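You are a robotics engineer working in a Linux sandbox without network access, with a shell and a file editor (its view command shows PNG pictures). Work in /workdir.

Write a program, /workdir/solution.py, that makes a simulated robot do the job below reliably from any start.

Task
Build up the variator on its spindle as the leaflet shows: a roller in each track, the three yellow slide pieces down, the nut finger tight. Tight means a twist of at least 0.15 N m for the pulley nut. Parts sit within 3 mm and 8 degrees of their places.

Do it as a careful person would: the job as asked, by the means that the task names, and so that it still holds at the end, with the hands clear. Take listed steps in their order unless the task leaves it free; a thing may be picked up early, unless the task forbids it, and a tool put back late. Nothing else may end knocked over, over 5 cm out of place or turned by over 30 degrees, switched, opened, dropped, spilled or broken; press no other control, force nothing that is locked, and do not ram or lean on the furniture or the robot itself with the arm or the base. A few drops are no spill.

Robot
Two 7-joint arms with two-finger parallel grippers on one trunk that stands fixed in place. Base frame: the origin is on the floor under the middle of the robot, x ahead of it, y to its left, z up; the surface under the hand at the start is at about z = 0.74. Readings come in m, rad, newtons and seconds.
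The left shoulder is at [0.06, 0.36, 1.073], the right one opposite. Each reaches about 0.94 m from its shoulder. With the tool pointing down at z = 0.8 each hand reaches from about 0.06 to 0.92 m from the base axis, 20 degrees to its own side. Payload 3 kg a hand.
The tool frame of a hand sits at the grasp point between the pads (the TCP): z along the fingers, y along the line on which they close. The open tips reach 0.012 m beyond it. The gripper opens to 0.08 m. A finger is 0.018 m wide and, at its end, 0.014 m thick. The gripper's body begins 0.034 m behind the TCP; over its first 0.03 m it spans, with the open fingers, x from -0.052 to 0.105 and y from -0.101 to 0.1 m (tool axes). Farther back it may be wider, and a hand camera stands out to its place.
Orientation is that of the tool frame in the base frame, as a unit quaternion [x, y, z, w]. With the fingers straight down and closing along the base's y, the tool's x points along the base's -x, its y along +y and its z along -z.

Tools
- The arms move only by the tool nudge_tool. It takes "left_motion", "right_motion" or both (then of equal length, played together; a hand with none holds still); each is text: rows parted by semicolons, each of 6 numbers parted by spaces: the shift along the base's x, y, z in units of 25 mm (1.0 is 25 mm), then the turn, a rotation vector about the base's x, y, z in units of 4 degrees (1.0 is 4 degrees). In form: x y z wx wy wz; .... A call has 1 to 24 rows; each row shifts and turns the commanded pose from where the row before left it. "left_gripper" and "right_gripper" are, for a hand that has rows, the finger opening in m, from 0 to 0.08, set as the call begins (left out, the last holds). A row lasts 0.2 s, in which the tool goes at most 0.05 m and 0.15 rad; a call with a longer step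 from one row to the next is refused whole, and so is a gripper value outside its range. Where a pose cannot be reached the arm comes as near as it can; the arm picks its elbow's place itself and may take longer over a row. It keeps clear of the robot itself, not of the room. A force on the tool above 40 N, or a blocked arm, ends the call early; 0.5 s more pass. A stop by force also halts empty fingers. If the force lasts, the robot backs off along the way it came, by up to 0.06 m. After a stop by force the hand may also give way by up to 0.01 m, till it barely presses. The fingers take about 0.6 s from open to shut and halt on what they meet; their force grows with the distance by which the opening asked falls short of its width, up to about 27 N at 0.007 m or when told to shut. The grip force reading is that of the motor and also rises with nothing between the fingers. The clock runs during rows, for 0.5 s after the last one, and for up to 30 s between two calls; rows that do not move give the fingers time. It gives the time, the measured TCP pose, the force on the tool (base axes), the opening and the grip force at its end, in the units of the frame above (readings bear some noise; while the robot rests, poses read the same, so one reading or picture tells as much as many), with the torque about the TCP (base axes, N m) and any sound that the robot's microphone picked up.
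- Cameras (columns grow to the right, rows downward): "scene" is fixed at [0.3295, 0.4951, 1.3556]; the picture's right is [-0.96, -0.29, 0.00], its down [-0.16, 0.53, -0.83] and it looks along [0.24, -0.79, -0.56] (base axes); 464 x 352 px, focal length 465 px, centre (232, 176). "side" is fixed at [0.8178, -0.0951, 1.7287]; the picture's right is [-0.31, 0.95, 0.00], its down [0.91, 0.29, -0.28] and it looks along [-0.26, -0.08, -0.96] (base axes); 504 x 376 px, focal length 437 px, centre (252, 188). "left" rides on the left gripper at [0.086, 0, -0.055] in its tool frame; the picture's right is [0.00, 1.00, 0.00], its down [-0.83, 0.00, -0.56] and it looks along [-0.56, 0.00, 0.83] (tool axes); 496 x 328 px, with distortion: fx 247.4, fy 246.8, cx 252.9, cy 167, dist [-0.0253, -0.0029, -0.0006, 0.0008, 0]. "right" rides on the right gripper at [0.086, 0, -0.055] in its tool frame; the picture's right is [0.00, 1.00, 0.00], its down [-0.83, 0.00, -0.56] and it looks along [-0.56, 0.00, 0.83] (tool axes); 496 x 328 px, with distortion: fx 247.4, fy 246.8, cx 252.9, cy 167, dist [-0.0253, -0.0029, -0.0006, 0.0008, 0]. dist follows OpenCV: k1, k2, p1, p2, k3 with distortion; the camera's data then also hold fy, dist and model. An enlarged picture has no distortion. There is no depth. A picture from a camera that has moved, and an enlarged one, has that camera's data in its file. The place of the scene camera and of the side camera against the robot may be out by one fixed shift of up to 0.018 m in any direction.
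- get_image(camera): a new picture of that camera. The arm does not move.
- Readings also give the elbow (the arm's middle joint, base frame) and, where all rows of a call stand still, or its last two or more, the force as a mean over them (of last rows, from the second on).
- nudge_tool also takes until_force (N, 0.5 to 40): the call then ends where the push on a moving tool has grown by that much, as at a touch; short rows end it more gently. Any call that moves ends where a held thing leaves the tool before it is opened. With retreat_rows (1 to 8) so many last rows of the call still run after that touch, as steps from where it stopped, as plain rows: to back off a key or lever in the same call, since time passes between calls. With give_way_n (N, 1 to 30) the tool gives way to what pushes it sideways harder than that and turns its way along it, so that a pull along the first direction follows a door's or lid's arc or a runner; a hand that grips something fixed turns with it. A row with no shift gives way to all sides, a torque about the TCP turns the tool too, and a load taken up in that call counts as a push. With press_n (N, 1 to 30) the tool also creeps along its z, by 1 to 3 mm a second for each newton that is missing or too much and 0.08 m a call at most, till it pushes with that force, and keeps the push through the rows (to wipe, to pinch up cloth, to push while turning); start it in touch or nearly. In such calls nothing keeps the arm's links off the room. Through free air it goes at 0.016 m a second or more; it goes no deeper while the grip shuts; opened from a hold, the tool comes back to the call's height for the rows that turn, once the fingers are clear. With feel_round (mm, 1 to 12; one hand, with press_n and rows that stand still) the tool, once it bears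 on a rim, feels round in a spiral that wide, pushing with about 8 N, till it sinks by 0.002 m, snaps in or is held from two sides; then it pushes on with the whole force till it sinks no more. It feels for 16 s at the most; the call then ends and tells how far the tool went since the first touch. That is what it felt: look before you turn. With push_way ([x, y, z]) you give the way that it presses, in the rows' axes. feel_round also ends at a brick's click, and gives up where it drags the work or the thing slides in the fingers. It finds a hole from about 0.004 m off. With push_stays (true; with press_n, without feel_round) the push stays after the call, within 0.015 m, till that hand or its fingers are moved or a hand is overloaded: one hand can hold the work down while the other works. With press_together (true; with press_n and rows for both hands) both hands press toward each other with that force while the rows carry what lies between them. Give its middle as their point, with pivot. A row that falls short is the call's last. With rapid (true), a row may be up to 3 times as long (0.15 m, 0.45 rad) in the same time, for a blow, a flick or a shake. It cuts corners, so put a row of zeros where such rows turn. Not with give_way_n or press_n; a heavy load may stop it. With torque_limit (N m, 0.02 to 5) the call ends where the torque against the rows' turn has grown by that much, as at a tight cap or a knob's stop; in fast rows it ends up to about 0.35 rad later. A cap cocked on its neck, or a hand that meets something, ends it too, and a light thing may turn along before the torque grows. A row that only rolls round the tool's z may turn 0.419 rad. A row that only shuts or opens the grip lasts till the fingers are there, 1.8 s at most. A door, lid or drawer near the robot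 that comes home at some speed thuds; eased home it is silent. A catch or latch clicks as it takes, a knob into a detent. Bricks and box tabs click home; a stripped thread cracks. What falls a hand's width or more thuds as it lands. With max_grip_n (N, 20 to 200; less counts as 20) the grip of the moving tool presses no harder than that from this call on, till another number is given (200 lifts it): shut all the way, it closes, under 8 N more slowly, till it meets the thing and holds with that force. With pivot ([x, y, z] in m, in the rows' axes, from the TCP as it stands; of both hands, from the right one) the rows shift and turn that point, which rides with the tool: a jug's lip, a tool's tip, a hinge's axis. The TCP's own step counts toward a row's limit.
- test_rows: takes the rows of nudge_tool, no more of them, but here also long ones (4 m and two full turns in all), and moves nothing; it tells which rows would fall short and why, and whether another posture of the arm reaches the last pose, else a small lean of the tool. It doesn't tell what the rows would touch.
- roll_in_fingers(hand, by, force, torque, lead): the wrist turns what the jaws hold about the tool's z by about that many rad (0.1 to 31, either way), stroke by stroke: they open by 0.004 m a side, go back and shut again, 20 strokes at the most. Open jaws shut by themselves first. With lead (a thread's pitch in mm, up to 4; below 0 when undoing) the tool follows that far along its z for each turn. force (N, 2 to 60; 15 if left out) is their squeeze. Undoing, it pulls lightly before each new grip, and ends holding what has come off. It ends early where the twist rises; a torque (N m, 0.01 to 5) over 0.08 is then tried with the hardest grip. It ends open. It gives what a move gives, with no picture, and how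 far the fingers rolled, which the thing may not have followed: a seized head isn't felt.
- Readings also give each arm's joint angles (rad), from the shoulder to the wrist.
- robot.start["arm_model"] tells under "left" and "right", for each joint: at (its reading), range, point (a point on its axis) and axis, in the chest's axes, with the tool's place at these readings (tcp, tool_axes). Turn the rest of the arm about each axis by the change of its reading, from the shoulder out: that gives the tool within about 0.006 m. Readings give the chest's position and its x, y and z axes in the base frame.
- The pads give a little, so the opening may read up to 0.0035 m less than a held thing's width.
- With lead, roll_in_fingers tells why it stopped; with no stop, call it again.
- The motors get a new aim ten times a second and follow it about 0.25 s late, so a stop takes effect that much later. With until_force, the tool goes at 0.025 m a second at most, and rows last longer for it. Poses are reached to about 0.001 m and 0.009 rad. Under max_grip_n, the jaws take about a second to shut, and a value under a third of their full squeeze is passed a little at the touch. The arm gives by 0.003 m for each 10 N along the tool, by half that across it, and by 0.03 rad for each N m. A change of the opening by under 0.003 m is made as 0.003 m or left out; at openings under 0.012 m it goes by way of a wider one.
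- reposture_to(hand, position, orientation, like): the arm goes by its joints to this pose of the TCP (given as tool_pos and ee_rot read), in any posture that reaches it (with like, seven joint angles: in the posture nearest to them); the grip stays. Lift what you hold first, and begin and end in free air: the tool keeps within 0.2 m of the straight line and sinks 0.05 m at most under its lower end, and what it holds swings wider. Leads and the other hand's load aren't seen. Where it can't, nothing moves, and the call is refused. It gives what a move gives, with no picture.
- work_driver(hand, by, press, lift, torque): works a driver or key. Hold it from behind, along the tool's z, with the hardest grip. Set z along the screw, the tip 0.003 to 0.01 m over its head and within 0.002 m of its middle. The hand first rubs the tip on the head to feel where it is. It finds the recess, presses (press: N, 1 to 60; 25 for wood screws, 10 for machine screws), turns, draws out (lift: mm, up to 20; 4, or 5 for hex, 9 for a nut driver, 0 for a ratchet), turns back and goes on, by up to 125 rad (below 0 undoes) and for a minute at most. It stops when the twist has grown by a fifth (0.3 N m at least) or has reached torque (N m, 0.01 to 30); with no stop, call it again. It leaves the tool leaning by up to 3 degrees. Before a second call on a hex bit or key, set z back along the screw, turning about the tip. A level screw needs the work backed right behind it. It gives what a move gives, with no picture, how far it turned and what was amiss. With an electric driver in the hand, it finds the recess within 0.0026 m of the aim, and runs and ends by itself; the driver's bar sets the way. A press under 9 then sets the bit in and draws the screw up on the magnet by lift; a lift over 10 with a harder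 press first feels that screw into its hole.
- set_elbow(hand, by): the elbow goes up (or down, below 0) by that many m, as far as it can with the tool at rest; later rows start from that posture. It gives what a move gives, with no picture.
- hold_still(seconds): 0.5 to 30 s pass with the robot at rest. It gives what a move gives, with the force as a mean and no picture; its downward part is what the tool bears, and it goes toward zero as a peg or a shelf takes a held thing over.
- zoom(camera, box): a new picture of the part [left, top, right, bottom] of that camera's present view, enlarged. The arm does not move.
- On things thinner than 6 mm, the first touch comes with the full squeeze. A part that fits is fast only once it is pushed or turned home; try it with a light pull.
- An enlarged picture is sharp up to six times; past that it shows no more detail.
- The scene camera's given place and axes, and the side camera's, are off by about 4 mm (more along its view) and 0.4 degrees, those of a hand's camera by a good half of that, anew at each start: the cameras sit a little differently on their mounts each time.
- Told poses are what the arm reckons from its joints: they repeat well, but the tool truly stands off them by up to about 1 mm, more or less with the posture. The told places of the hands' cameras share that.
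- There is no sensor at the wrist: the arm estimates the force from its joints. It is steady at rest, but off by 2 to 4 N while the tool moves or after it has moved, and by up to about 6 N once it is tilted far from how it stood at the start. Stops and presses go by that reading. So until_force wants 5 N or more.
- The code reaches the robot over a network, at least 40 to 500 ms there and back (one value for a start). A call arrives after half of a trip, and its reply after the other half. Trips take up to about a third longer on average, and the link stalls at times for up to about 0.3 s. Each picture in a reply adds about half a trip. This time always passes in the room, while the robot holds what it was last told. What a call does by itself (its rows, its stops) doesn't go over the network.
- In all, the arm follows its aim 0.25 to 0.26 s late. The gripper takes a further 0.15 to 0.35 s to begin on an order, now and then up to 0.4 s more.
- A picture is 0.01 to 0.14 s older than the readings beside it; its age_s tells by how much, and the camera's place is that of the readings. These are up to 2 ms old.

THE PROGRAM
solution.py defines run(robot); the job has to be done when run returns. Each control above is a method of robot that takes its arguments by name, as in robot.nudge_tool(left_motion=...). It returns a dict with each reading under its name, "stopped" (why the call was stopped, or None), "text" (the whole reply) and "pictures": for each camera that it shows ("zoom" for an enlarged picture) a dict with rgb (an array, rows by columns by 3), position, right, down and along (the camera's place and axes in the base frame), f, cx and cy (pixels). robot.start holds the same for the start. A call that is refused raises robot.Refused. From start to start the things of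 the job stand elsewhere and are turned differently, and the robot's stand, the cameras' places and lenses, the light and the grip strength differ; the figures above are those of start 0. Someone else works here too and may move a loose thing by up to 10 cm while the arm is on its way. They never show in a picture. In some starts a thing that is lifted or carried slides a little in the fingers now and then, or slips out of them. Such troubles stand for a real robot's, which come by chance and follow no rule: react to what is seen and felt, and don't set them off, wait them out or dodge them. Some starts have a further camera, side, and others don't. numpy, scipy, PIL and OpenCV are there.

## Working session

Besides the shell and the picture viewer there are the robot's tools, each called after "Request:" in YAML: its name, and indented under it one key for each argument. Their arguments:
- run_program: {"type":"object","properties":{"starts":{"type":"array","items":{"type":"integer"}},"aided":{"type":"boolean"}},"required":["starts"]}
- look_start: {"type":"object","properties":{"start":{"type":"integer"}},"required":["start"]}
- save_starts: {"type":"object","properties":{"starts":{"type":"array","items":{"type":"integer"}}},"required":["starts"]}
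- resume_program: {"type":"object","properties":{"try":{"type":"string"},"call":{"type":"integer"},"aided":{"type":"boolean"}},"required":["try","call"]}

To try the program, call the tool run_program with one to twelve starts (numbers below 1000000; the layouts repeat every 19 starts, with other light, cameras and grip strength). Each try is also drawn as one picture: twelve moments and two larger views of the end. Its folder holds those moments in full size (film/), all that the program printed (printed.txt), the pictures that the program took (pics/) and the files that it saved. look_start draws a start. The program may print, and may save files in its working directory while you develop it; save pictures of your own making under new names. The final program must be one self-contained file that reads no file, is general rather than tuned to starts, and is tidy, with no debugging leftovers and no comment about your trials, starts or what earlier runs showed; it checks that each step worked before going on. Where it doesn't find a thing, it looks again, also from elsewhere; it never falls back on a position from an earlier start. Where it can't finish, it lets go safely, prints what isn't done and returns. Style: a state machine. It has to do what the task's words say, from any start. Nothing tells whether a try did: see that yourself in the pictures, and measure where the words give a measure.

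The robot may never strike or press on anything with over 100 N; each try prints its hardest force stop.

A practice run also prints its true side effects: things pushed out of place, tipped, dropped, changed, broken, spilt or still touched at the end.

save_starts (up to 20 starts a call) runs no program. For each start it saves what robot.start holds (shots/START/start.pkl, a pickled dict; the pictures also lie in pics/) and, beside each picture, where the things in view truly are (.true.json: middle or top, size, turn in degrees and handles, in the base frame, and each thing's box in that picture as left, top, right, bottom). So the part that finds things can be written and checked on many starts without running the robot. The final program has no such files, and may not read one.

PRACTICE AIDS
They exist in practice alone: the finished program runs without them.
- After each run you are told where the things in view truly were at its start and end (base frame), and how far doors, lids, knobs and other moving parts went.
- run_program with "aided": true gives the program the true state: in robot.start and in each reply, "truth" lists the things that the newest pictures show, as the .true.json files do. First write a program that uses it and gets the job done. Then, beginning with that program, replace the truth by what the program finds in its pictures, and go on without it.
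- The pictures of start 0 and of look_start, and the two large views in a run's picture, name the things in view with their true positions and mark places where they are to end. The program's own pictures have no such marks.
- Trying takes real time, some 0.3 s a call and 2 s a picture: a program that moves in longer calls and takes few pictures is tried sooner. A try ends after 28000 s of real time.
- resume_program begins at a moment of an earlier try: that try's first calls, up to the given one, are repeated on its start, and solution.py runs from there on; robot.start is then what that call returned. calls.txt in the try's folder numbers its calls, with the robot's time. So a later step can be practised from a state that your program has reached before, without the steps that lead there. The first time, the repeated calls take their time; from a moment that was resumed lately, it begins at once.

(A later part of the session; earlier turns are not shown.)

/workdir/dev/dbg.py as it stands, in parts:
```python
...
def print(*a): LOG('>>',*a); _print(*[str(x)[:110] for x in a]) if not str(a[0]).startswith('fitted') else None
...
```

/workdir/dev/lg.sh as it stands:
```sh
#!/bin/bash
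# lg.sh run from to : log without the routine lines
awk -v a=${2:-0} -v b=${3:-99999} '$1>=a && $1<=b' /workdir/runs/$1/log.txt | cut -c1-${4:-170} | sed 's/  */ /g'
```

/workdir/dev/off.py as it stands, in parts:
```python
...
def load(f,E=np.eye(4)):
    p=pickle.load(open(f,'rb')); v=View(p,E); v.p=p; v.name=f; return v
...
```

```bash
cd /workdir; ls runs | tail -12; dev/lg.sh 027_start6 0 9999 200 | grep -n -v "in hand\|  sheave\|looks" | head -120
```

```text
024_start0
024_start1
025_start0
025_start1
026_start0
026_start1
027_start2
027_start3
027_start4
027_start5
027_start6
027_start7
1: 30 3 calibrated [-1.5 1.7 2.1 0.3 0. 0.1] [ 483.7 -284.7 740.5 0. 0. 0.1] [25.5 6.6]
30: 49 22 survey [] [('ramp ', 335, -535, 748, 25, 0, 0.72), ('rolle', 523, -204, 750, 104, 0, 0.63), ('rolle', 319, -141, 743, 4, 0, 0.6), ('rolle', 309, -193, 745, 103, 0, 0.67), ('rolle', 324, -3
31: 49 22 choose approach ('boss', 51, 'fetch', [334.0, -259.0, 774.0], 'yaw', 25, 'lean', 10)
33: 57 23 approach take [ 334.3 -259.3 741.2 0. 0. -0. ] True ('boss', 51, 'fetch', [334.0, -259.0, 774.0], 'yaw', 14, 'lean', 10)
35: 65 23 >> take: the boss is not between the fingers
68: 84 41 survey [] [('ramp ', 335, -535, 748, 25, 0, 0.72), ('rolle', 523, -204, 750, 103, 0, 0.64), ('rolle', 319, -141, 743, 5, 0, 0.59), ('rolle', 310, -197, 750, 104, 0, 0.55), ('rolle', 324, -
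69: 84 41 choose approach ('boss', 56, 'fetch', [291.0, -231.0, 774.0], 'yaw', 22, 'lean', 20)
71: 93 42 approach take [ 291.4 -231. 741.2 0. -0. 0. ] True ('boss', 56, 'fetch', [291.0, -231.0, 774.0], 'yaw', 12, 'lean', 20)
73: 103 42 taken 20.7
75: 110 42 creep True [ 0. -0. 3. -0.1 -0.3 -0.3] [ 1.1 0.6 -1.2]
76: 112 42 let go at [ 0.1 -0.4 -0.4 0.2 -0.6 0.5]
77: 112 42 >> set the boss aside
78: 112 42 choose approach ('boss', 1, 'direct', [394.0, -115.0, 773.0], 'yaw', 15, 'lean', 0)
80: 114 43 approach take [ 393.5 -114.4 741.2 0. -0. 29.9] True ('boss', 0, 'direct', [393.0, -114.0, 773.0], 'yaw', 17, 'lean', 0)
82: 123 43 taken 20.7
84: 136 43 creep True [-0.1 -0. 3.7 0. 0.3 0. ] [ 0.7 -0.2 0.8]
85: 139 43 let go at [-0.1 -0.2 0.3 -0.1 0.1 0. ]
86: 139 43 sits boss True 0.77 [-1. -0.1 -0.4 0.2 0. ]
87: 139 43 >> fitted the boss
88: 139 44 choose approach ('sliding sheave', 1, 'direct', [588.0, -534.0, 777.0], 'yaw', -61, 'lean', 0)
90: 142 46 approach take [ 588.4 -534.7 741.2 0. 0. 13.9] True ('sliding sheave', 0, 'direct', [588.0, -535.0, 777.0], 'yaw', -61, 'lean', 0)
92: 156 47 taken 30.7
94: 168 48 creep True [-0.1 -0.3 3.1 -0.1 0. -0.1] [ 0.7 -0.6 -2.1]
95: 171 48 let go at [-0.5 -0.2 -0.2 -0.1 0. -0.1]
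96: 171 52 sits sliding sheave True 0.57 [-0.2 -0.4 -0.3 0.1 0. ]
97: 171 52 >> fitted the sliding sheave
98: 171 52 choose approach ('roller', 1, 'direct', [317.0, -141.0, 759.0], 'yaw', 5, 'lean', 0)
100: 180 53 approach take [ 321. -144.7 749.1 -0.1 -0. 4.4] False ('roller', 3, 'direct', [323.0, -144.0, 765.0], 'yaw', 4, 'lean', 0)
102: 193 53 taken 12.9
104: 197 54 sheave 0.53 [ 0. -0.1 60. ] []
105: 204 54 creep True [ 0.5 -0.3 3. 0.2 -0.1 -0.1] [ 0.8 -1.1 1.2]
106: 207 54 let go at [-0.2 -0.4 -0.6 0.2 -0.1 -0. ]
107: 207 55 sheave 0.54 [-0. -0.2 60. ] []
108: 207 55 sits roller True 0.74 [-0.4 0.2 -0.1 0.1 -0.1]
109: 207 55 >> fitted the roller
110: 207 55 choose approach ('roller', 5, 'direct', [606.0, -185.0, 766.0], 'yaw', 28, 'lean', 10)
112: 210 56 approach take [ 602. -187.6 750.3 0. -0. 28.7] True ('roller', 3, 'direct', [602.0, -187.0, 767.0], 'yaw', 29, 'lean', 10)
114: 220 56 taken 12.9
116: 224 57 sheave 0.56 [ 0.1 -0.3 60. ] []
117: 230 57 creep True [ 0.2 0.5 4.5 -0.1 0.2 0.1] [ 0.4 -1.2 2.6]
118: 233 57 let go at [-0.1 -0.2 1. -0.1 0.2 0.1]
119: 234 58 sheave 0.61 [ 0.2 0.2 59.8] []
120: 234 58 sits roller True 0.71 [ 1. 0.7 -0.5 0.7 0. ]
121: 234 58 >> fitted the roller
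122: 234 58 choose approach ('roller', 5, 'direct', [522.0, -199.0, 766.0], 'yaw', 103, 'lean', 10)
124: 238 59 approach take [ 523.2 -203.8 750.3 0.4 -0.3 103.5] True ('roller', 4, 'direct', [522.0, -199.0, 766.0], 'yaw', 104, 'lean', 10)
126: 247 59 taken 12.9
128: 253 60 sheave 0.58 [ 0. -0.2 59.9] []
129: 260 61 creep True [ 0.5 -0.1 4.5 -0. -0.3 -0.1] [ 1.4 0.3 -0.1]
130: 263 61 let go at [-0.2 -0.1 1.1 -0. 0. -0.1]
131: 263 61 sheave 0.59 [ 0.1 -0.2 60.1] []
132: 263 62 sits roller True 0.76 [-1.5 -0.2 0.4 0.2 -0.5]
133: 263 62 >> fitted the roller
134: 263 62 choose approach ('roller', 8, 'direct', [309.0, -194.0, 766.0], 'yaw', 104, 'lean', 20)
136: 266 62 approach take [ 308.7 -194.3 750.3 0. -0. 103.3] True ('roller', 7, 'direct', [307.0, -187.0, 765.0], 'yaw', 103, 'lean', 20)
138: 276 62 taken 12.9
140: 280 63 sheave 0.57 [-0.1 0.1 60.2] []
141: 287 63 creep True [ 0.2 -0.6 8.4 -0.1 -0.1 0. ] [ 0.5 -0.5 -1.3]
142: 290 63 let go at [-0.2 0.1 4.9 -0.1 -0.1 0. ]
143: 290 64 sheave 0.6 [-0.1 0.1 59.8] []
144: 290 65 sits roller True 0.84 [-0.7 0.4 -0.2 0.1 0.1]
145: 290 65 >> fitted the roller
146: 290 65 choose approach ('roller', 7, 'direct', [330.0, -345.0, 765.0], 'yaw', 41, 'lean', 20)
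148: 293 65 approach take [ 323.9 -349.6 750.3 -0. 0.1 41.6] True ('roller', 7, 'direct', [326.0, -347.0, 766.0], 'yaw', 42, 'lean', 20)
150: 302 65 taken 12.9
152: 308 67 sheave 0.59 [ 0.2 -0.2 59.8] []
153: 316 67 creep True [ 0.5 -0.3 8.5 -0. -0.2 0.1] [ 0.8 -0.4 -0.2]
154: 319 67 let go at [-0.4 -0.1 5. 0.1 0.3 0.1]
155: 320 68 sheave 0.65 [ 0.6 0. 60.4] []
156: 320 68 sits roller True 0.78 [ 1. -0.2 -0.1 0.1 -0. ]
157: 320 68 >> fitted the roller
158: 320 68 choose approach ('roller', 46, 'fetch', [684.0, -309.0, 759.0], 'yaw', 7, 'lean', 0)
160: 323 69 approach take [ 684.4 -309.8 750.3 0. -0. 96.2] True ('roller', 45, 'fetch', [684.0, -310.0, 760.0], 'yaw', 6, 'lean', 0)
162: 333 69 taken 16.6
164: 341 70 let go at [-1.1 0. -3.4 0. -0.1 0. ]
165: 341 70 >> set the roller aside
166: 341 70 choose approach ('roller', 18, 'direct', [669.0, -256.0, 763.0], 'yaw', 120, 'lean', 30)
168: 343 71 approach take [ 672.9 -264.9 750.3 -0. 0. 120.1] True ('roller', 13, 'direct', [668.0, -256.0, 763.0], 'yaw', 120, 'lean', 30)
170: 353 71 taken 12.9
172: 360 72 sheave 0.58 [ 0.2 0.6 60.4] []
173: 367 72 creep True [ 0.3 0.4 9. -0. 0.1 0.1] [0.5 0.2 0.5]
174: 370 72 let go at [-0.2 -0.1 5.9 -0. -0.1 0.2]
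175: 370 73 sheave 0.59 [ 0.4 0.7 60.3] []
176: 370 74 sits roller True 0.76 [-0.5 0.1 0.1 0.1 -2.6]
177: 370 74 >> fitted the roller
178: 370 74 choose inspect 
179: 370 75 sheave 0.59 [ 0.4 0.7 60.3] []
180: 374 75 sits roller True 0.74 [ 1.5 -0.7 0.1 0.2 0. ]
181: 374 75 sits roller True 0.77 [ 0.1 1.5 -0.1 0.3 -0.1]
182: 374 76 sits roller True 0.82 [ 1.3 1.1 -0. 0. 0. ]
183: 374 76 sits roller True 0.76 [ 0.2 -1.4 0.1 0. 0. ]
184: 374 76 sits roller True 0.8 [-0.4 0.3 0.2 0.1 -2.6]
185: 374 77 sits roller True 0.77 [-0.5 -1.1 0. 0.1 0.1]
186: 374 77 choose approach ('ramp plate', 52, 'fetch', [335.0, -535.0, 760.0], 'yaw', -50, 'lean', 10)
188: 382 78 approach take [ 334.4 -535.5 741.2 -0. -0. 24.9] True ('ramp plate', 51, 'fetch', [334.0, -536.0, 760.0], 'yaw', -50, 'lean', 10)
189: 390 78 STOP nudge_tool stopped in row 10 (right hand): the arm was blocked; the commanded pose is now the measured one [ 334.5 -534.5 790.7 72.2 154.8 -6.5] 1
190: 391 78 STOP nudge_tool stopped in row 2 (right hand): the arm was blocked (hand on something outside); the commanded pose is now the measured one [ 334. -533.7 789.2 72.4 154.7 -6.5] 2
191: 392 78 STOP nudge_tool stopped in row 2 (right hand): the arm was blocked; the commanded pose is now the measured one [ 334.1 -533.3 787.3 72.2 154.8 -6.3] 3
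192: 393 78 STOP nudge_tool stopped in row 3 (right hand): the arm was blocked (hand on something outside); the commanded pose is now the measured one [ 333.8 -533.3 783.4 72.2 154.8 -6.3] 4
193: 393 78 creep True [-0.7 1.6 23.2 -0. 0. 0.1] [ 0.5 -1.6 0.5]
194: 393 78 >> take: the hand met something above the ramp plate
217: 415 96 survey [] [('ramp ', 335, -535, 748, 25, 0, 0.73), ('slide', 478, -480, 749, -171, 0, 0.63), ('slide', 559, -217, 749, 120, 0, 0.69), ('nut', 574, -333, 748, -9, 0, 0.64), ('slide', 475, -
218: 415 96 choose approach ('ramp plate', 53, 'fetch', [335.0, -535.0, 760.0], 'yaw', -50, 'lean', 10)
220: 424 98 approach take [ 334.5 -535.2 741.2 -0. -0. 24.9] True ('ramp plate', 51, 'fetch', [334.0, -535.0, 760.0], 'yaw', -50, 'lean', 10)
221: 430 98 STOP nudge_tool stopped in row 11 (right hand): the arm was blocked; the commanded pose is now the measured one [ 333.9 -533.9 788.4 72.4 154.7 -6.5] 5
222: 432 98 STOP nudge_tool stopped in row 3 (right hand): the arm was blocked (hand on something outside); the commanded pose is now the measured one [ 334.8 -521.4 784. 72.4 154.7 -6.5] 6
224: 436 98 STOP nudge_tool stopped in row 3 (right hand): the arm was blocked; the commanded pose is now the measured one [ 334.8 -535.6 763.1 72.2 154.8 -6.9] 7
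225: 436 98 >> take: stopped in row 3 (right hand): the arm was blocked; the commanded pose is now the measured one
227: 451 100 creep True [ 0.4 0.2 20.6 0.2 0.1 -0.1] [ 0.7 0.3 -1.9]
228: 451 100 >> set_aside: the ramp plate met something above the table
230: 458 100 creep True [ 0.3 -0.3 4.2 -0.2 -0.2 -0.2] [ 1.3 -0.6 0.8]
231: 461 100 let go at [-0.7 0. 1.2 0.1 0. 0. ]
232: 461 100 >> set the ramp plate aside
233: 461 100 choose approach ('ramp plate', 0, 'direct', [574.0, -495.0, 760.0], 'yaw', 63, 'lean', 0)
235: 462 101 approach take [ 575. -493.7 741.2 -0. -0. 123.6] True ('ramp plate', 0, 'direct', [575.0, -494.0, 760.0], 'yaw', 64, 'lean', 0)
237: 473 102 taken 29.2
239: 487 102 let go at [-1. -0.5 -3.1 -0. 0.1 -0.1]
240: 487 104 sits ramp plate True 0.6 [-0.4 0.7 0.6 0.5 -0.8]
241: 487 104 >> fitted the ramp plate
242: 487 104 choose approach ('slide piece', 2, 'direct', [478.0, -480.0, 762.0], 'yaw', 9, 'lean', 0)
```

```bash
cd /workdir; dev/lg.sh 027_start3 0 400 220 | head -90; ls runs/027_start3
```

```text
 34 3 calibrated [-4. -0.8 -0.2 0.1 -0.2 0.1] [ 632.8 -234.6 740.7 0. 0. 0.2] [12.7 22.3]
 36 5 looks sliding sheave 0.13 True
 36 7 looks ramp plate 0.67 False
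 36 9 looks sliding sheave 0.64 True
 36 10 looks ramp plate 0.36 False
 36 10 looks roller 0.61 True
 36 10 looks roller 0.69 False
 36 11 looks roller 0.52 True
 36 11 looks roller 0.72 False
 36 12 looks roller 0.6 True
 36 12 looks slide piece 0.44 True
 36 13 looks nut 0.76 True
 36 14 looks slide piece 0.64 True
 36 14 looks nut 0.33 False
 36 15 looks slide piece 0.67 True
 36 15 looks nut 0.3 False
 36 16 looks slide piece 0.13 False
 36 17 looks nut 0.09 True
 36 17 looks slide piece 0.14 False
 36 18 looks nut 0.11 False
 36 18 looks slide piece 0.14 False
 36 19 looks nut 0.1 True
 36 20 looks slide piece 0.13 True
 36 20 looks nut 0.08 True
 36 21 looks boss 0.22 True
 36 21 looks washer 0.26 False
 36 21 looks boss 0.21 True
 36 21 looks washer 0.29 False
 36 22 looks boss 0.66 True
 36 22 looks washer 0.23 False
 36 22 looks boss 0.21 True
 36 23 looks washer 0.21 True
 36 23 looks boss 0.25 True
 36 24 looks washer 0.57 True
 62 24 looks roller 0.64 True
 62 25 looks slide piece 0.72 True
 62 25 looks nut 0.34 True
 62 25 survey [] [('ramp ', 564, -327, 755, 65, 8, 0.67), ('slidi', 710, -393, 761, 70, 0, 0.64), ('rolle', 472, -70, 751, 136, 0, 0.61), ('rolle', 525, -172, 744, 137, 0, 0.69), ('rolle', 564, -144, 751, 97, 0, 0.5
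 62 25 choose approach ('boss', 1, 'direct', [595.0, -469.0, 773.0], 'yaw', -55, 'lean', 0)
 66 26 looks boss 0.7 True
 66 26 approach take [ 593.6 -470.2 741.4 0. -0. -0. ] True ('boss', 0, 'direct', [594.0, -470.0, 773.0], 'yaw', -56, 'lean', 0)
 72 26 in hand True 0.82 [-0.2 0.2 -0.2 -0. -0.2 0. ]
 76 26 taken 21.1
 78 26 in hand True 0.66 [-0.3 0.1 -0.3 0. -0.2 0. ]
 89 26 let go at [-0.7 -0.7 -3.6 0. -0.1 -0.2]
 89 27 sits boss True 0.81 [-0.7 -0.3 -0. 0.2 0.1]
 89 27 >> fitted the boss
 89 27 choose approach ('sliding sheave', 1, 'direct', [710.0, -393.0, 777.0], 'yaw', -5, 'lean', 0)
 91 29 looks sliding sheave 0.54 True
 91 29 approach take [ 708.6 -394.4 741.4 0. 0. 69.8] True ('sliding sheave', 0, 'direct', [709.0, -394.0, 777.0], 'yaw', -5, 'lean', 0)
 98 30 in hand True 0.62 [ 0.5 -0.1 0.6 -0. 0. 0. ]
 102 30 >> take: the part left the fingers
 106 32 looks sliding sheave 0.16 False
 106 33 looks ramp plate 0.67 False
 106 35 looks sliding sheave 0.63 True
 106 36 looks ramp plate 0.34 False
 106 36 looks roller 0.7 False
 106 36 looks roller 0.69 False
 106 37 looks roller 0.52 True
 106 37 looks roller 0.61 True
 106 37 looks roller 0.73 False
 106 38 looks slide piece 0.44 True
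 106 39 looks nut 0.76 True
 106 39 looks slide piece 0.65 True
 106 40 looks nut 0.32 False
 106 40 looks slide piece 0.67 True
 106 41 looks nut 0.27 True
 106 41 looks slide piece 0.13 False
 106 42 looks nut 0.09 True
 106 42 looks slide piece 0.16 False
 106 43 looks nut 0.09 True
 106 43 looks slide piece 0.13 False
 106 44 looks nut 0.09 True
 106 45 looks slide piece 0.13 True
 106 45 looks nut 0.1 True
 106 46 looks boss 0.22 True
 106 46 looks washer 0.23 False
 106 46 looks boss 0.21 True
 106 46 looks washer 0.27 False
 106 47 looks boss 0.29 True
 106 47 looks washer 0.56 True
 129 48 looks roller 0.66 True
 129 48 looks slide piece 0.72 True
 129 49 looks nut 0.34 True
 129 49 survey [] [('ramp ', 564, -327, 755, 65, 8, 0.67), ('slidi', 709, -394, 761, 69, 0, 0.63), ('rolle', 471, -67, 745, 136, 0, 0.7), ('rolle', 525, -172, 744, 137, 0, 0.69), ('rolle', 563, -144, 751, 97, 0, 0.52
 129 49 choose approach ('sliding sheave', 1, 'direct', [709.0, -394.0, 777.0], 'yaw', -21, 'lean', 0)
 134 51 looks sliding sheave 0.57 True
 134 51 approach take [ 708.3 -394.6 741.4 0. 0. 69. ] True ('sliding sheave', 0, 'direct', [708.0, -395.0, 777.0], 'yaw', -21, 'lean', 0)
 144 52 in hand True 0.63 [ 0.2 -0.2 0.3 0.1 0. -0. ]
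 148 52 >> take: the part left the fingers
calls.txt
end.pkl
film
film.png
first.pkl
fits.pkl
log.txt
pics
printed.txt
solution.py
survey.pkl
trace.txt
```

```bash
cd /workdir; ls shots/6/pics; ls runs/027_start6/film | head -20; awk '$1>=380 && $1<=460' runs/027_start6/trace.txt | cut -c1-260; cat runs/027_start6/printed.txt | tail -30
```

```text
000_left.json
000_left.png
000_left.true.json
000_right.json
000_right.png
000_right.true.json
000_scene.json
000_scene.png
000_scene.true.json
000_side.json
000_side.png
000_side.true.json
00_0s.png
01_36s.png
02_70s.png
03_93s.png
04_135s.png
05_197s.png
06_276s.png
07_390s.png
08_537s.png
09_629s.png
10_816s.png
11_1024s.png
 382.5 r nudge tool [ 334.4 -535.7  821.9] yaw -50 aim-tool [ 0.6  0.4  0.3  0.  -0.  -0.1] F [ 2.2  0.6 -1. ] gap 16.6 q [-0.23, 0.06, -0.57, 2.93, -1.1, -0.02, 1.18] ['until_force'] 
 384.7 r nudge tool [ 334.4 -535.5  821.9] yaw -50 aim-tool [ 0.  -0.   0.3  0.  -0.  -0.1] F [ 2.2  0.6 -1.1] gap 16.6 q [-0.23, 0.06, -0.57, 2.93, -1.1, -0.02, 1.18] [] 
 385.7 r nudge tool [ 334.3 -536.   821.9] yaw -50 aim-tool [ 0.1  0.5  0.3  0.1 -0.1 -0.1] F [ 2.1  0.6 -0.8] gap 40.0 q [-0.23, 0.06, -0.57, 2.93, -1.1, -0.02, 1.18] ['right_gripper'] 
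 386.5 r nudge tool [ 334.3 -536.   821.9] yaw -50 aim-tool [ 0.2  0.8  0.3  0.  -0.  -0.1] F [ 2.1  0.6 -0.8] gap 40.0 q [-0.23, 0.06, -0.57, 2.93, -1.1, -0.02, 1.18] [] 
 387.2 r nudge tool [ 334.5 -535.4  822. ] yaw -50 aim-tool [ 0.   0.5  0.2  0.1 -0.1 -0.1] F [1.6 0.2 0. ] gap 40.0 q [-0.23, 0.05, -0.57, 2.93, -1.1, -0.02, 1.18] [] 
 389.7 r nudge tool [ 334.5 -534.5  790.7] yaw -50 aim-tool [0. 0. 0. 0. 0. 0.] F [ 0.  -0.5 -1.1] gap 40.0 q [-0.42, 0.26, -0.38, 2.7, -1.93, -0.08, 2.03] ['until_force'] stopped in row 10 (right hand): the arm was blocked; the commanded pose is now the measu
 390.6 r nudge tool [ 334.  -533.7  789.2] yaw -50 aim-tool [0. 0. 0. 0. 0. 0.] F [ 0.1  0.1 -0.4] gap 40.0 q [-0.45, 0.26, -0.35, 2.69, -1.96, -0.08, 2.07] ['until_force'] stopped in row 2 (right hand): the arm was blocked (hand on something outside); the com
 391.6 r nudge tool [ 334.1 -533.3  787.3] yaw -50 aim-tool [0. 0. 0. 0. 0. 0.] F [ 0.5 -0.1 -0.3] gap 40.0 q [-0.49, 0.26, -0.3, 2.69, -1.99, -0.07, 2.09] ['until_force'] stopped in row 2 (right hand): the arm was blocked; the commanded pose is now the measur
 392.6 r nudge tool [ 333.8 -533.3  783.4] yaw -50 aim-tool [0. 0. 0. 0. 0. 0.] F [ 0.5 -1.6  0.5] gap 40.0 q [-0.59, 0.27, -0.21, 2.68, -2.0, -0.04, 2.09] ['until_force'] stopped in row 3 (right hand): the arm was blocked (hand on something outside); the comm
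 394.5 r nudge tool [ 333.2 -533.1  813.2] yaw -50 aim-tool [ 0.6 -0.2  0.2  0.   0.   0. ] F [ 1.1 -0.8 -0.2] gap 40.0 q [-0.52, 0.1, -0.3, 2.88, -1.36, -0.02, 1.41] [] 
 395.6 r nudge tool [ 347.3 -519.   828.3] yaw -50 aim-tool [ 0.6 -0.2  0.1  0.   0.   0. ] F [ 0.8 -1.   1.4] gap 40.0 q [-0.51, 0.01, -0.21, 2.94, -1.01, 0.03, 1.17] [] 
 398.0 r repos tool [ 403.6 -324.6 1030.4] yaw 0 aim-tool [ 0.1 -0.1  0.1  0.1 -0.1 -0.4] F [ 0.5 -0.5  0.1] gap 40.0 q [0.09, -0.42, 0.0, 2.57, 0.02, 1.25, 0.08] [] 
 415.3 r repos tool [ 483.5 -324.5 1030.4] yaw 0 aim-tool [ 0.2 -0.2  0.1  0.1  0.   0. ] F [ 0.4 -1.2  0.4] gap 40.0 q [0.08, -0.32, 0.01, 2.53, 0.0, 0.94, 0.08] [] 
 421.4 r repos tool [ 363.  -506.8  837.1] yaw -50 aim-tool [ 0.3 -0.1  0.1 -0.3  0.   0.2] F [ 0.8 -1.   1.3] gap 40.0 q [-0.25, -0.03, -0.36, 2.95, -0.8, 0.07, 1.06] [] 
 424.2 r nudge tool [ 334.6 -535.9  821.9] yaw -50 aim-tool [ 0.5  0.7  0.3 -0.2 -0.2  0. ] F [ 0.3 -1.2  0.4] gap 40.0 q [-0.33, 0.05, -0.46, 2.93, -1.08, -0.01, 1.15] ['until_force'] 
 426.6 r nudge tool [ 334.6 -535.7  821.9] yaw -50 aim-tool [-0.1  0.5  0.3 -0.2 -0.2 -0. ] F [ 0.2 -1.2  0.5] gap 40.0 q [-0.33, 0.05, -0.46, 2.93, -1.07, -0.01, 1.15] [] 
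 427.4 r nudge tool [ 334.6 -535.7  821.9] yaw -50 aim-tool [-0.1  0.5  0.3 -0.2 -0.2 -0. ] F [ 0.2 -1.2  0.4] gap 40.0 q [-0.33, 0.05, -0.46, 2.93, -1.07, -0.01, 1.15] ['right_gripper'] 
 430.0 r nudge tool [ 333.9 -533.9  788.4] yaw -50 aim-tool [0. 0. 0. 0. 0. 0.] F [ 1.7 -1.4  1.1] gap 40.0 q [-0.49, 0.26, -0.3, 2.69, -1.98, -0.06, 2.08] ['until_force'] stopped in row 11 (right hand): the arm was blocked; the commanded pose is now the measu
 431.8 r nudge tool [ 334.8 -521.4  784. ] yaw -50 aim-tool [0. 0. 0. 0. 0. 0.] F [-0.5 -1.8  1.2] gap 40.0 q [-0.64, 0.26, -0.13, 2.71, -1.98, -0.01, 2.09] ['until_force'] stopped in row 3 (right hand): the arm was blocked (hand on something outside); the com
 433.8 r nudge tool [ 334.7 -533.9  760.3] yaw -50 aim-tool [-0.2 -1.3 -0.1  0.1 -0.1 -0.1] F [-0.7  0.8 -0.3] gap 40.0 q [-1.08, 0.36, 0.26, 2.66, -2.05, 0.11, 2.07] ['until_force'] 
 435.3 r nudge tool [ 334.8 -533.8  760.3] yaw -50 aim-tool [-0.3 -1.4 -0.1  0.1 -0.1 -0.1] F [-0.3  0.5 -0.5] gap 29.2 q [-1.08, 0.36, 0.26, 2.66, -2.05, 0.11, 2.07] ['right_gripper'] 
 436.4 r nudge tool [ 334.8 -535.6  763.1] yaw -50 aim-tool [0. 0. 0. 0. 0. 0.] F [-0.8  0.5 -3.3] gap 29.2 q [-1.09, 0.35, 0.27, 2.67, -2.01, 0.11, 2.04] [] stopped in row 3 (right hand): the arm was blocked; the commanded pose is now the measured one
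 438.4 r nudge tool [ 334.9 -535.6  793.4] yaw -50 aim-tool [-0.1  0.  -0.3  0.   0.   0. ] F [ 1.8 -0.5 -1.8] gap 29.2 q [-1.11, 0.22, 0.27, 2.77, -1.74, 0.07, 1.75] [] 
 441.1 r nudge tool [ 349.2 -521.1  809. ] yaw -50 aim-tool [-0.3 -0.4 -0.9  0.1 -0.1 -0.1] F [ 0.2  0.  -1.7] gap 29.2 q [-1.08, 0.14, 0.31, 2.83, -1.47, 0.07, 1.57] [] 
 445.3 r repos tool [ 483.7 -285.1  981.1] yaw 30 aim-tool [ 0.   0.4 -0.6  0.1  0.  -0. ] F [ 0.9  0.  -2.3] gap 29.2 q [0.17, -0.22, 0.0, 2.57, 0.0, 0.79, -0.35] [] 
 448.2 r repos tool [ 473.1 -485.3  789.7] yaw 45 aim-tool [-0.3  0.1  0.3  0.2 -0.3  0.2] F [ 0.6 -0.3 -3.8] gap 28.9 q [0.14, 0.34, -0.33, 2.56, 0.99, 0.3, -1.92] [] 
 449.9 r nudge tool [ 472.9 -485.1  777.8] yaw 45 aim-tool [0. 0. 0. 0. 0. 0.] F [ 0.1 -0.1 -3.8] gap 28.9 q [0.1, 0.37, -0.29, 2.54, 1.06, 0.29, -1.98] ['until_force'] stopped in row 6 (right hand): the force on the tool changed by as much as was asked; the c
 450.9 r nudge tool [ 473.2 -485.   777.6] yaw 45 aim-tool [0. 0. 0. 0. 0. 0.] F [ 0.7  0.3 -1.9] gap 28.9 q [0.1, 0.37, -0.29, 2.54, 1.07, 0.29, -1.98] ['until_force'] stopped in row 2 (right hand): the force on the tool changed by as much as was asked; the c
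 452.9 r nudge tool [ 472.8 -485.5  807.5] yaw 45 aim-tool [0.4 0.5 0.1 0.  0.  0. ] F [ 0.5 -0.3 -2.9] gap 28.9 q [0.16, 0.27, -0.37, 2.58, 0.9, 0.32, -1.84] [] 
 454.6 r repos tool [ 574.2 -494.4  791.6] yaw 45 aim-tool [-0.3  0.3  0.   0.   0.2  0.1] F [ 1.5 -0.7 -3. ] gap 28.9 q [0.08, 0.49, -0.3, 2.27, 0.64, 0.4, -1.56] [] 
 457.2 r nudge tool [ 574.2 -494.3  762.9] yaw 45 aim-tool [0. 0. 0. 0. 0. 0.] F [ 1.5 -0.1 -1.4] gap 28.9 q [0.04, 0.56, -0.24, 2.24, 0.69, 0.35, -1.6] ['until_force'] stopped in row 9 (right hand): the force on the tool changed by as much as was asked; the c
 458.5 r nudge tool [ 574.2 -494.4  762.8] yaw 45 aim-tool [0. 0. 0. 0. 0. 0.] F [ 1.3 -0.6  0.8] gap 28.9 q [0.03, 0.56, -0.24, 2.24, 0.69, 0.35, -1.6] ['until_force'] stopped in row 2 (right hand): the force on the tool changed by as much as was asked; the c
 459.7 r nudge tool [ 574.2 -494.4  762.8] yaw 45 aim-tool [0. 0. 0. 0. 0. 0.] F [ 1.5 -0.3  0.2] gap 38.9 q [0.03, 0.56, -0.24, 2.24, 0.69, 0.35, -1.6] ['right_gripper'] 
take: the boss is not between the fingers
set the boss aside
set the roller aside
take: the hand met something above the ramp plate
take: stopped in row 3 (right hand): the arm was blocked; the commanded pose is now the measured one
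set_aside: the ramp plate met something above the table
set the ramp plate aside
take: the part left the fingers
set the slide piece aside
fit: the washer sits 4.2 mm and 6 degrees off in the fingers
set the washer aside
tightened the nut
the variator is built up and the nut is tight
```

View /workdir/runs/027_start6/film.png

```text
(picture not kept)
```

```bash
cd /workdir; for r in 027_start2 027_start3 027_start4 027_start5 027_start7 026_start0 026_start1; do echo == $r; grep -B3 -A1 "left the fingers\|does not show\|degrees off\|SOUND" runs/$r/log.txt | grep -v "looks\|^--" | cut -c1-190 | sed 's/  */ /g' | grep "left the\|does not show\|degrees off\|SOUND\|STOP"; done
```

```text
== 027_start2
 227 36 >> fit: the roller sits 2.2 mm and 0 degrees off in the fingers
== 027_start3
 102 30 >> take: the part left the fingers
 148 52 >> take: the part left the fingers
 198 76 >> fit: the part left the fingers
 249 105 >> take: the part left the fingers
 295 131 >> take: the part left the fingers
 419 168 >> fit: the part left the fingers
== 027_start4
 419 64 >> fit: the roller sits 2.3 mm and 0 degrees off in the fingers
 492 69 >> fit: the part left the fingers
== 027_start5
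 279 42 >> fit: the roller sits 3.5 mm and 2 degrees off in the fingers
 325 45 >> fit: the roller sits 3.4 mm and 1 degrees off in the fingers
 434 51 >> fit: the roller sits 2.8 mm and 2 degrees off in the fingers
 476 53 >> fit: the roller sits 2.8 mm and 1 degrees off in the fingers
 523 56 >> fit: the roller sits 3.6 mm and 1 degrees off in the fingers
 566 58 >> fit: the roller sits 3.0 mm and 0 degrees off in the fingers
== 027_start7
== 026_start0
 648 76 >> take: the part left the fingers
== 026_start1
 320 46 >> fit: the roller sits 2.1 mm and 0 degrees off in the fingers
```

```bash
cd /workdir; grep -n "" runs/027_start2/calls.txt | sed -n 1,5p; for r in 027_start2 027_start4 027_start3; do t=$(grep "left the fingers" runs/$r/log.txt | tail -1 | awk '{print $1}'); echo == $r $t; awk -v t=$t '$1>=t-14 && $1<=t+1' runs/$r/trace.txt | cut -c1-130; done
```

```text
1:1 2.9 s nudge_tool
2:2 5.0 s reposture_to
3:3 5.4 s get_image
4:4 6.8 s zoom
5:5 9.2 s nudge_tool
== 027_start2
== 027_start4 492
 480.4 r repos tool [ 353.9 -305.4  825.9] yaw -150 aim-tool [-0.3 -0.   0.2  0.  -0.3 -0.2] F [-0.9  1.6  0. ] gap 17.0 q [0.18, 
 482.1 r nudge tool [ 353.8 -305.6  825.9] yaw -150 aim-tool [-0.2  0.2  0.2  0.  -0.3 -0. ] F [-1.1  1.4  0.1] gap 23.8 q [0.18, 
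 486.1 r nudge tool [ 353.6 -305.3  763.3] yaw -150 aim-tool [-0.  -0.1  0.8  0.  -0.3 -0. ] F [0.9 0.8 0.6] gap 23.8 q [0.19, 0.2
 488.3 r nudge tool [ 353.6 -305.5  763.4] yaw -150 aim-tool [-0.   0.1  0.7  0.  -0.3 -0. ] F [1.  0.8 0.6] gap 13.0 q [0.19, 0.2
 490.6 r nudge tool [ 353.5 -305.8  794. ] yaw -150 aim-tool [ 0.1  0.4  0.1  0.  -0.3  0.1] F [ 0.9  2.3 -1. ] gap 13.0 q [0.15, 
== 027_start3 419
 405.1 r nudge tool [ 670.4 -272.7  875.9] yaw -60 aim-tool [-0.2  0.2  0.3  0.  -0.1 -0.1] F [-1.3 -0.2 -1.6] gap 16.7 q [0.07, 0
 407.0 r repos tool [473.5 -71.3 828.6] yaw -44 aim-tool [-0.1 -0.2 -0.   0.2  0.2  0. ] F [ 0.1 -0.1 -0.1] gap 16.7 q [0.61, 0.32
 408.5 r nudge tool [470.  -69.1 828.7] yaw -44 aim-tool [-0.1  0.2 -0.2  0.   0.1  0.1] F [ 0.4 -1.9  0.3] gap 16.7 q [0.61, 0.32
 409.7 r nudge tool [470.  -69.  828.7] yaw -44 aim-tool [-0.1  0.1 -0.2  0.   0.1  0.1] F [ 0.5 -2.   0.3] gap 23.8 q [0.61, 0.32
 413.5 r nudge tool [470.  -68.5 766.2] yaw -44 aim-tool [-0.1 -0.4  0.3  0.   0.1  0.1] F [-1.2  0.8  0.8] gap 23.8 q [0.62, 0.48
 415.1 r nudge tool [469.9 -68.5 766.3] yaw -44 aim-tool [-0.  -0.4  0.2  0.   0.1  0.1] F [-1.2  0.9  0.6] gap 12.7 q [0.62, 0.48
 417.1 r nudge tool [469.6 -69.  796.3] yaw -44 aim-tool [0.3 0.1 0.2 0.  0.1 0.1] F [-1.1 -1.1 -2.5] gap 12.7 q [0.62, 0.4, -0.0,
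```

```bash
cd /workdir; dev/lg.sh 027_start2 190 400 220 | grep -v looks | head -60; echo; dev/lg.sh 027_start3 150 260 200 | grep -v looks
```

```text
 194 33 let go at [-0.8 0.3 -2.1 0.1 -0.2 0.2]
 196 34 sheave 0.62 [ 0.6 0.8 60.9] []
 196 34 sits roller True 0.72 [ 0.4 -0. -0.4 0.3 -2. ]
 196 34 >> fitted the roller
 196 35 choose approach ('roller', 3, 'direct', [367.0, -214.0, 766.0], 'yaw', -28, 'lean', 0)
 206 35 approach take [ 365.7 -214.1 748.9 0.1 0.5 152.2] False ('roller', 3, 'direct', [364.0, -213.0, 765.0], 'yaw', 152, 'lean', 0)
 216 35 in hand True 0.73 [-1.3 -0.4 -1.6 0.2 0. -0.2]
 220 35 taken 12.9
 227 36 in hand True 0.74 [-1.5 -0.3 -1.5 0.2 0. -0.3]
 227 36 >> fit: the roller sits 2.2 mm and 0 degrees off in the fingers
 230 36 in hand True 0.75 [ 0. 0.1 0.1 -0.5 0. -0.4]
 241 36 creep True [ 0.8 0.3 3.7 -0. -0. -0.1] [0. 0.2 1. ]
 244 36 let go at [-1.2 -0.7 0.6 -0.2 -0. -0. ]
 244 36 >> set the roller aside
 244 36 choose approach ('roller', 0, 'direct', [412.0, -145.0, 766.0], 'yaw', -179, 'lean', 0)
 245 37 approach take [ 413.4 -145.7 750. 0. 0.2 -0.4] True ('roller', 0, 'direct', [411.0, -146.0, 766.0], 'yaw', 180, 'lean', 0)
 255 37 in hand True 0.83 [-0.2 -0.5 -0.2 -0.3 -0. -0.5]
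 259 37 taken 12.9
 267 37 in hand True 0.74 [-0.2 -0.3 -0.3 0.1 0. -0.5]
 267 38 sheave 0.55 [ 0.5 0.2 60.9] []
 276 38 creep True [0.3 0.3 8.7 0.1 0.1 0. ] [-0.1 0.4 1.2]
 280 38 let go at [-0.3 -0.5 5.4 0.1 -0. 0. ]
 280 39 sheave 0.59 [ 0.4 -0.2 61.8] []
 280 39 sits roller True 0.8 [-1. -0.2 0.3 0. 0.2]
 280 39 >> fitted the roller
 280 39 choose approach ('roller', 5, 'direct', [409.0, -227.0, 759.0], 'yaw', 129, 'lean', 0)
 286 40 approach approach [ 409.5 -229.4 750. 0.1 -0. 128.4] True ('roller', 3, 'direct', [408.0, -228.0, 766.0], 'yaw', 128, 'lean', 0)
 292 40 approach take [ 409.5 -229.1 748.9 0.5 0.7 129. ] False ('roller', 4, 'direct', [408.0, -227.0, 765.0], 'yaw', 129, 'lean', 1)
 302 40 in hand True 0.82 [-0.5 0.2 -0.6 0.7 0. 0.3]
 306 40 taken 12.9
 314 41 in hand True 0.75 [-0.5 -0.3 -0.6 0.5 0. -0.3]
 314 42 sheave 0.61 [ 0.3 0.4 61.8] []
 322 42 creep True [ 0.8 -0.1 9.3 -0.1 -0.3 -0.1] [-1.4 -0.4 3.4]
 325 42 let go at [-0.5 0. 6. -0.3 0.5 -0.2]
 325 42 sheave 0.59 [ 0.4 -0.1 63.7] []
 325 43 sits roller True 0.75 [-0.8 0.5 -0.1 0.4 0.1]
 325 43 >> fitted the roller
 325 43 choose approach ('roller', 2, 'direct', [402.0, -270.0, 766.0], 'yaw', 157, 'lean', 0)
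 330 43 approach take [ 403.5 -270.7 750. -0.1 0. 156.4] True ('roller', 1, 'direct', [401.0, -270.0, 766.0], 'yaw', 156, 'lean', 0)
 338 43 in hand True 0.72 [-0.1 -0.2 -0.2 -0.1 -0. -0.4]
 342 43 taken 12.9
 350 44 in hand True 0.82 [-0.2 -0.3 -0.2 0. -0. -0.4]
 350 45 sheave 0.6 [ 0.3 0.1 63.7] []
 359 45 creep True [ 0.5 0.3 8.7 -0.1 -0.2 0. ] [-2. 0. 4.4]
 363 45 let go at [-0.4 0.1 5.9 0.2 0.2 0. ]
 363 45 sheave 0.62 [ 0.3 0.4 65.1] []
 363 46 sits roller True 0.81 [-1.1 0.2 0.5 0. 0.3]
 363 46 >> fitted the roller
 363 46 choose approach ('roller', 4, 'direct', [368.0, -275.0, 765.0], 'yaw', 60, 'lean', 10)
 371 46 approach take [ 366.1 -279. 749.2 -0.9 -0.8 59.3] False ('roller', 6, 'direct', [366.0, -278.0, 765.0], 'yaw', 59, 'lean', 10)
 380 47 in hand True 0.83 [-0.5 -0.2 -0.6 -1.1 0. -0.6]
 385 47 taken 12.9
 391 47 in hand True 0.82 [-0.5 -0.2 -0.6 -1.3 0. -0.1]
 391 48 sheave 0.61 [ 0.4 0.2 65.2] []
 400 48 creep True [ 0.3 0.5 8.1 -0. -0.3 0.1] [-0.5 0.3 1.8]

 174 72 survey [] [('ramp ', 564, -327, 756, 65, 8, 0.67), ('slidi', 710, -394, 761, 69, 0, 0.64), ('rolle', 472, -70, 751, 136, 0, 0.59), ('rolle', 524, -175, 751, 136, 0, 0.58), ('rolle', 563, -
 174 72 choose approach ('sliding sheave', 1, 'direct', [710.0, -394.0, 777.0], 'yaw', 9, 'lean', 0)
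 184 75 approach take [ 709.2 -395. 739.9 -0.3 -0.1 68.9] False ('sliding sheave', 1, 'direct', [709.0, -395.0, 776.0], 'yaw', -51, 'lean', 0)
 191 76 in hand True 0.61 [ 0. 0.2 -0.1 0.1 0.3 -0. ]
 196 76 taken 31.2
 198 76 >> fit: the part left the fingers
 202 80 sits sliding sheave False 0.13 [-4.2 -4. 1.5 0.4 58.9]
 231 101 survey [] [('ramp ', 565, -327, 756, 65, 8, 0.68), ('slidi', 696, -353, 761, 113, 0, 0.64), ('rolle', 472, -70, 751, 136, 0, 0.6), ('rolle', 564, -144, 751, 97, 0, 0.54), ('rolle', 525, -1
 231 101 choose approach ('sliding sheave', 1, 'direct', [696.0, -353.0, 777.0], 'yaw', -7, 'lean', 0)
 237 104 approach take [ 694.8 -353.4 741.4 0. 0. 112.9] True ('sliding sheave', 0, 'direct', [695.0, -353.0, 777.0], 'yaw', -7, 'lean', 0)
 245 105 in hand True 0.63 [ 0.3 -0.1 0.4 0. 0.1 0.1]
 249 105 >> take: the part left the fingers
```

```bash
cd /workdir; cat runs/027_start3/printed.txt | head; sed -n 1,400p runs/027_start3/calls.txt | awk -F'[: ]' '{print}' | sed -n 50,75p; awk '$1>=91 && $1<=103' runs/027_start3/trace.txt | cut -c1-130;  awk '$1>=180 && $1<=200' runs/027_start3/trace.txt | cut -c1-130
```

```text
take: the part left the fingers
take: the part left the fingers
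fit: the part left the fingers
take: the part left the fingers
take: the part left the fingers
fit: the part left the fingers
set the roller aside
set the roller aside
set the ramp plate aside
the roller cannot be taken
50 58.7 s zoom
51 59.5 s zoom
52 61.7 s reposture_to
53 61.8 s zoom
54 62.0 s zoom
55 62.2 s zoom
56 62.3 s zoom
57 62.5 s zoom
58 62.7 s zoom
59 63.0 s zoom
60 63.6 s zoom
61 66.2 s reposture_to
62 66.4 s zoom
63 67.7 s nudge_tool
64 68.5 s nudge_tool
65 72.4 s nudge_tool
66 72.5 s zoom
67 73.9 s nudge_tool
68 75.9 s nudge_tool
69 77.7 s reposture_to
70 77.8 s zoom
71 78.9 s nudge_tool
72 80.5 s nudge_tool
73 81.3 s nudge_tool
74 85.5 s nudge_tool
75 87.1 s nudge_tool
  93.5 r nudge tool [ 708.5 -394.4  839.7] yaw -5 aim-tool [ 0.1 -0.  -0.3 -0.1  0.   0.1] F [ 0.1  0.6 -0.8] gap 29.1 q [-0.0, 0.
  94.7 r nudge tool [ 708.4 -394.5  839.8] yaw -5 aim-tool [ 0.2  0.1 -0.4 -0.1  0.   0.1] F [-0.2  0.4 -0.7] gap 42.0 q [-0.0, 0.
  98.5 r nudge tool [ 708.8 -395.1  777.4] yaw -5 aim-tool [-0.2  0.7 -0.  -0.1  0.   0.1] F [-1.4  0.4  1.3] gap 42.0 q [-0.01, 0
 101.4 r nudge tool [ 708.8 -395.   777.4] yaw -5 aim-tool [-0.2  0.6 -0.  -0.1  0.   0. ] F [-0.9  0.7  1.6] gap 30.6 q [-0.01, 0
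 184.2 r repos tool [ 699.  -378.5  859.5] yaw -60 aim-tool [ 0.2  0.  -0.1 -0.  -0.   0. ] F [ 0.8 -0.5 -0.4] gap 0.0 q [0.01, 0.
 186.1 r repos tool [ 708.8 -394.6  838.2] yaw -51 aim-tool [ 0.3 -0.3 -0.3  0.1  0.2  0.1] F [-1.2 -0.4  1.1] gap 0.0 q [0.0, 0.6
 187.5 r nudge tool [ 709.2 -394.8  838. ] yaw -51 aim-tool [-0.1 -0.1 -0.1  0.1  0.2  0.1] F [-0.8  0.4 -0.7] gap 42.0 q [0.0, 0.
 191.3 r nudge tool [ 709.3 -395.3  775.3] yaw -51 aim-tool [-0.2  0.4  0.6  0.1  0.2  0.1] F [-0.7  0.4  1.1] gap 42.0 q [-0.0, 0
 194.3 r nudge tool [ 709.3 -395.2  775.4] yaw -51 aim-tool [-0.2  0.3  0.5  0.1  0.2  0.1] F [-0.1  0.6  1. ] gap 31.2 q [-0.0, 0
 196.3 r nudge tool [ 708.6 -395.   804.9] yaw -51 aim-tool [0.5 0.1 1.  0.2 0.1 0.1] F [-2.8 -0.2 -3.8] gap 31.2 q [0.0, 0.68, -0
```

```bash
cd /workdir; grep survey runs/027_start2/log.txt | cut -c1-900; dev/lg.sh 027_start2 400 900 200 | grep -v "looks\|survey"; python3 -c "
import pickle,numpy as np
s=pickle.load(open('shots/0/start.pkl','rb')); print(np.round(s['arm_model']['right']['range'],2))"; cat dev/o7.py; python3 -c "import mujoco" 
```

```text
    68   22 survey [] [('ramp ', 383, -451, 754, 33, 7, 0.67), ('rolle', 366, -280, 750, 60, 0, 0.58), ('rolle', 422, -185, 750, 22, 0, 0.49), ('rolle', 365, -213, 750, 152, 0, 0.52), ('rolle', 411, -229, 743, 129, 0, 0.65), ('rolle', 404, -271, 750, 157, 0, 0.55), ('nut', 511, -424, 747, 1, 0, 0.6), ('slide', 440, -91, 748, -114, 0, 0.65), ('slide', 338, -87, 748, 161, 0, 0.73), ('boss', 537, -338, 756, 0, 0, 0.63), ('slidi', 642, -410, 761, 12, 0, 0.56), ('rolle', 657, -172, 750, 122, 0, 0.59), ('slide', 659, -97, 748, -62, 0, 0.67), ('washe', 689, -275, 742, -1, 0, 0.64)]
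   460   67 survey [] [('ramp ', 383, -451, 754, 33, 7, 0.66), ('nut', 510, -424, 747, 1, 0, 0.6), ('slide', 440, -91, 748, -114, 0, 0.64), ('slide', 338, -86, 748, 161, 0, 0.72), ('slide', 658, -97, 748, -62, 0, 0.67), ('washe', 688, -275, 742, 0, 0, 0.65), ('rolle', 558, -173, 740, 9, 3, 0.59)]
 400 48 creep True [ 0.3 0.5 8.1 -0. -0.3 0.1] [-0.5 0.3 1.8]
 404 48 let go at [-0.5 -0. 4.7 0.2 0.1 0. ]
 406 49 sheave 0.7 [ 0.3 0.8 64. ] []
 406 49 sits roller True 0.74 [-0.3 0.3 0.2 0. 0. ]
 406 49 >> fitted the roller
 406 49 choose approach ('roller', 49, 'fetch', [657.0, -172.0, 760.0], 'yaw', 32, 'lean', 5)
 410 50 approach take [ 657.4 -171.8 750. 0. -0. 122.4] True ('roller', 48, 'fetch', [657.0, -172.0, 760.0], 'yaw', 32, 'lean', 5)
 418 50 in hand False 0.0 [0. 0. 0. 0. 0. 0.]
 418 50 >> take: the roller is not between the fingers
 460 67 >> the roller cannot be taken
 460 67 choose give_up 
 471 68 >> not fitted: roller, ramp plate, slide piece, washer, nut
[[-2.86  2.86]
 [-1.73  1.73]
 [-2.86  2.86]
 [ 0.1   3.04]
 [-2.86  2.86]
 [-0.58  3.12]
 [-3.65  2.08]]
from dv import *
for k in range(19):
    j=mock(k); b=j.bench; out=[]
    for p in b.parts:
        g=j.planner.best_grasp([p],at_its_turn=True)
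        if not g or g.cost>30:
            now=j.planner.best_grasp([p],fetch=True) if not g or g.cost>70 else 0
            out.append(f"{p.kind.name[:6]}({p.middle[0]*1000:.0f},{p.middle[1]*1000:.0f},r{np.linalg.norm((p.middle-j.arm.chain.shoulder)[:2])*1000:.0f},s{b.off_spindle(p.middle)*1000:.0f}):{round(g.cost) if g else None}"+('' if now==0 else f"/{round(now.cost) if now else 'NONE'}"))
    print(k,len(b.parts),len(b.boards),(b.fixture[:2,3]*1000).round(),' '.join(out),flush=True)
```

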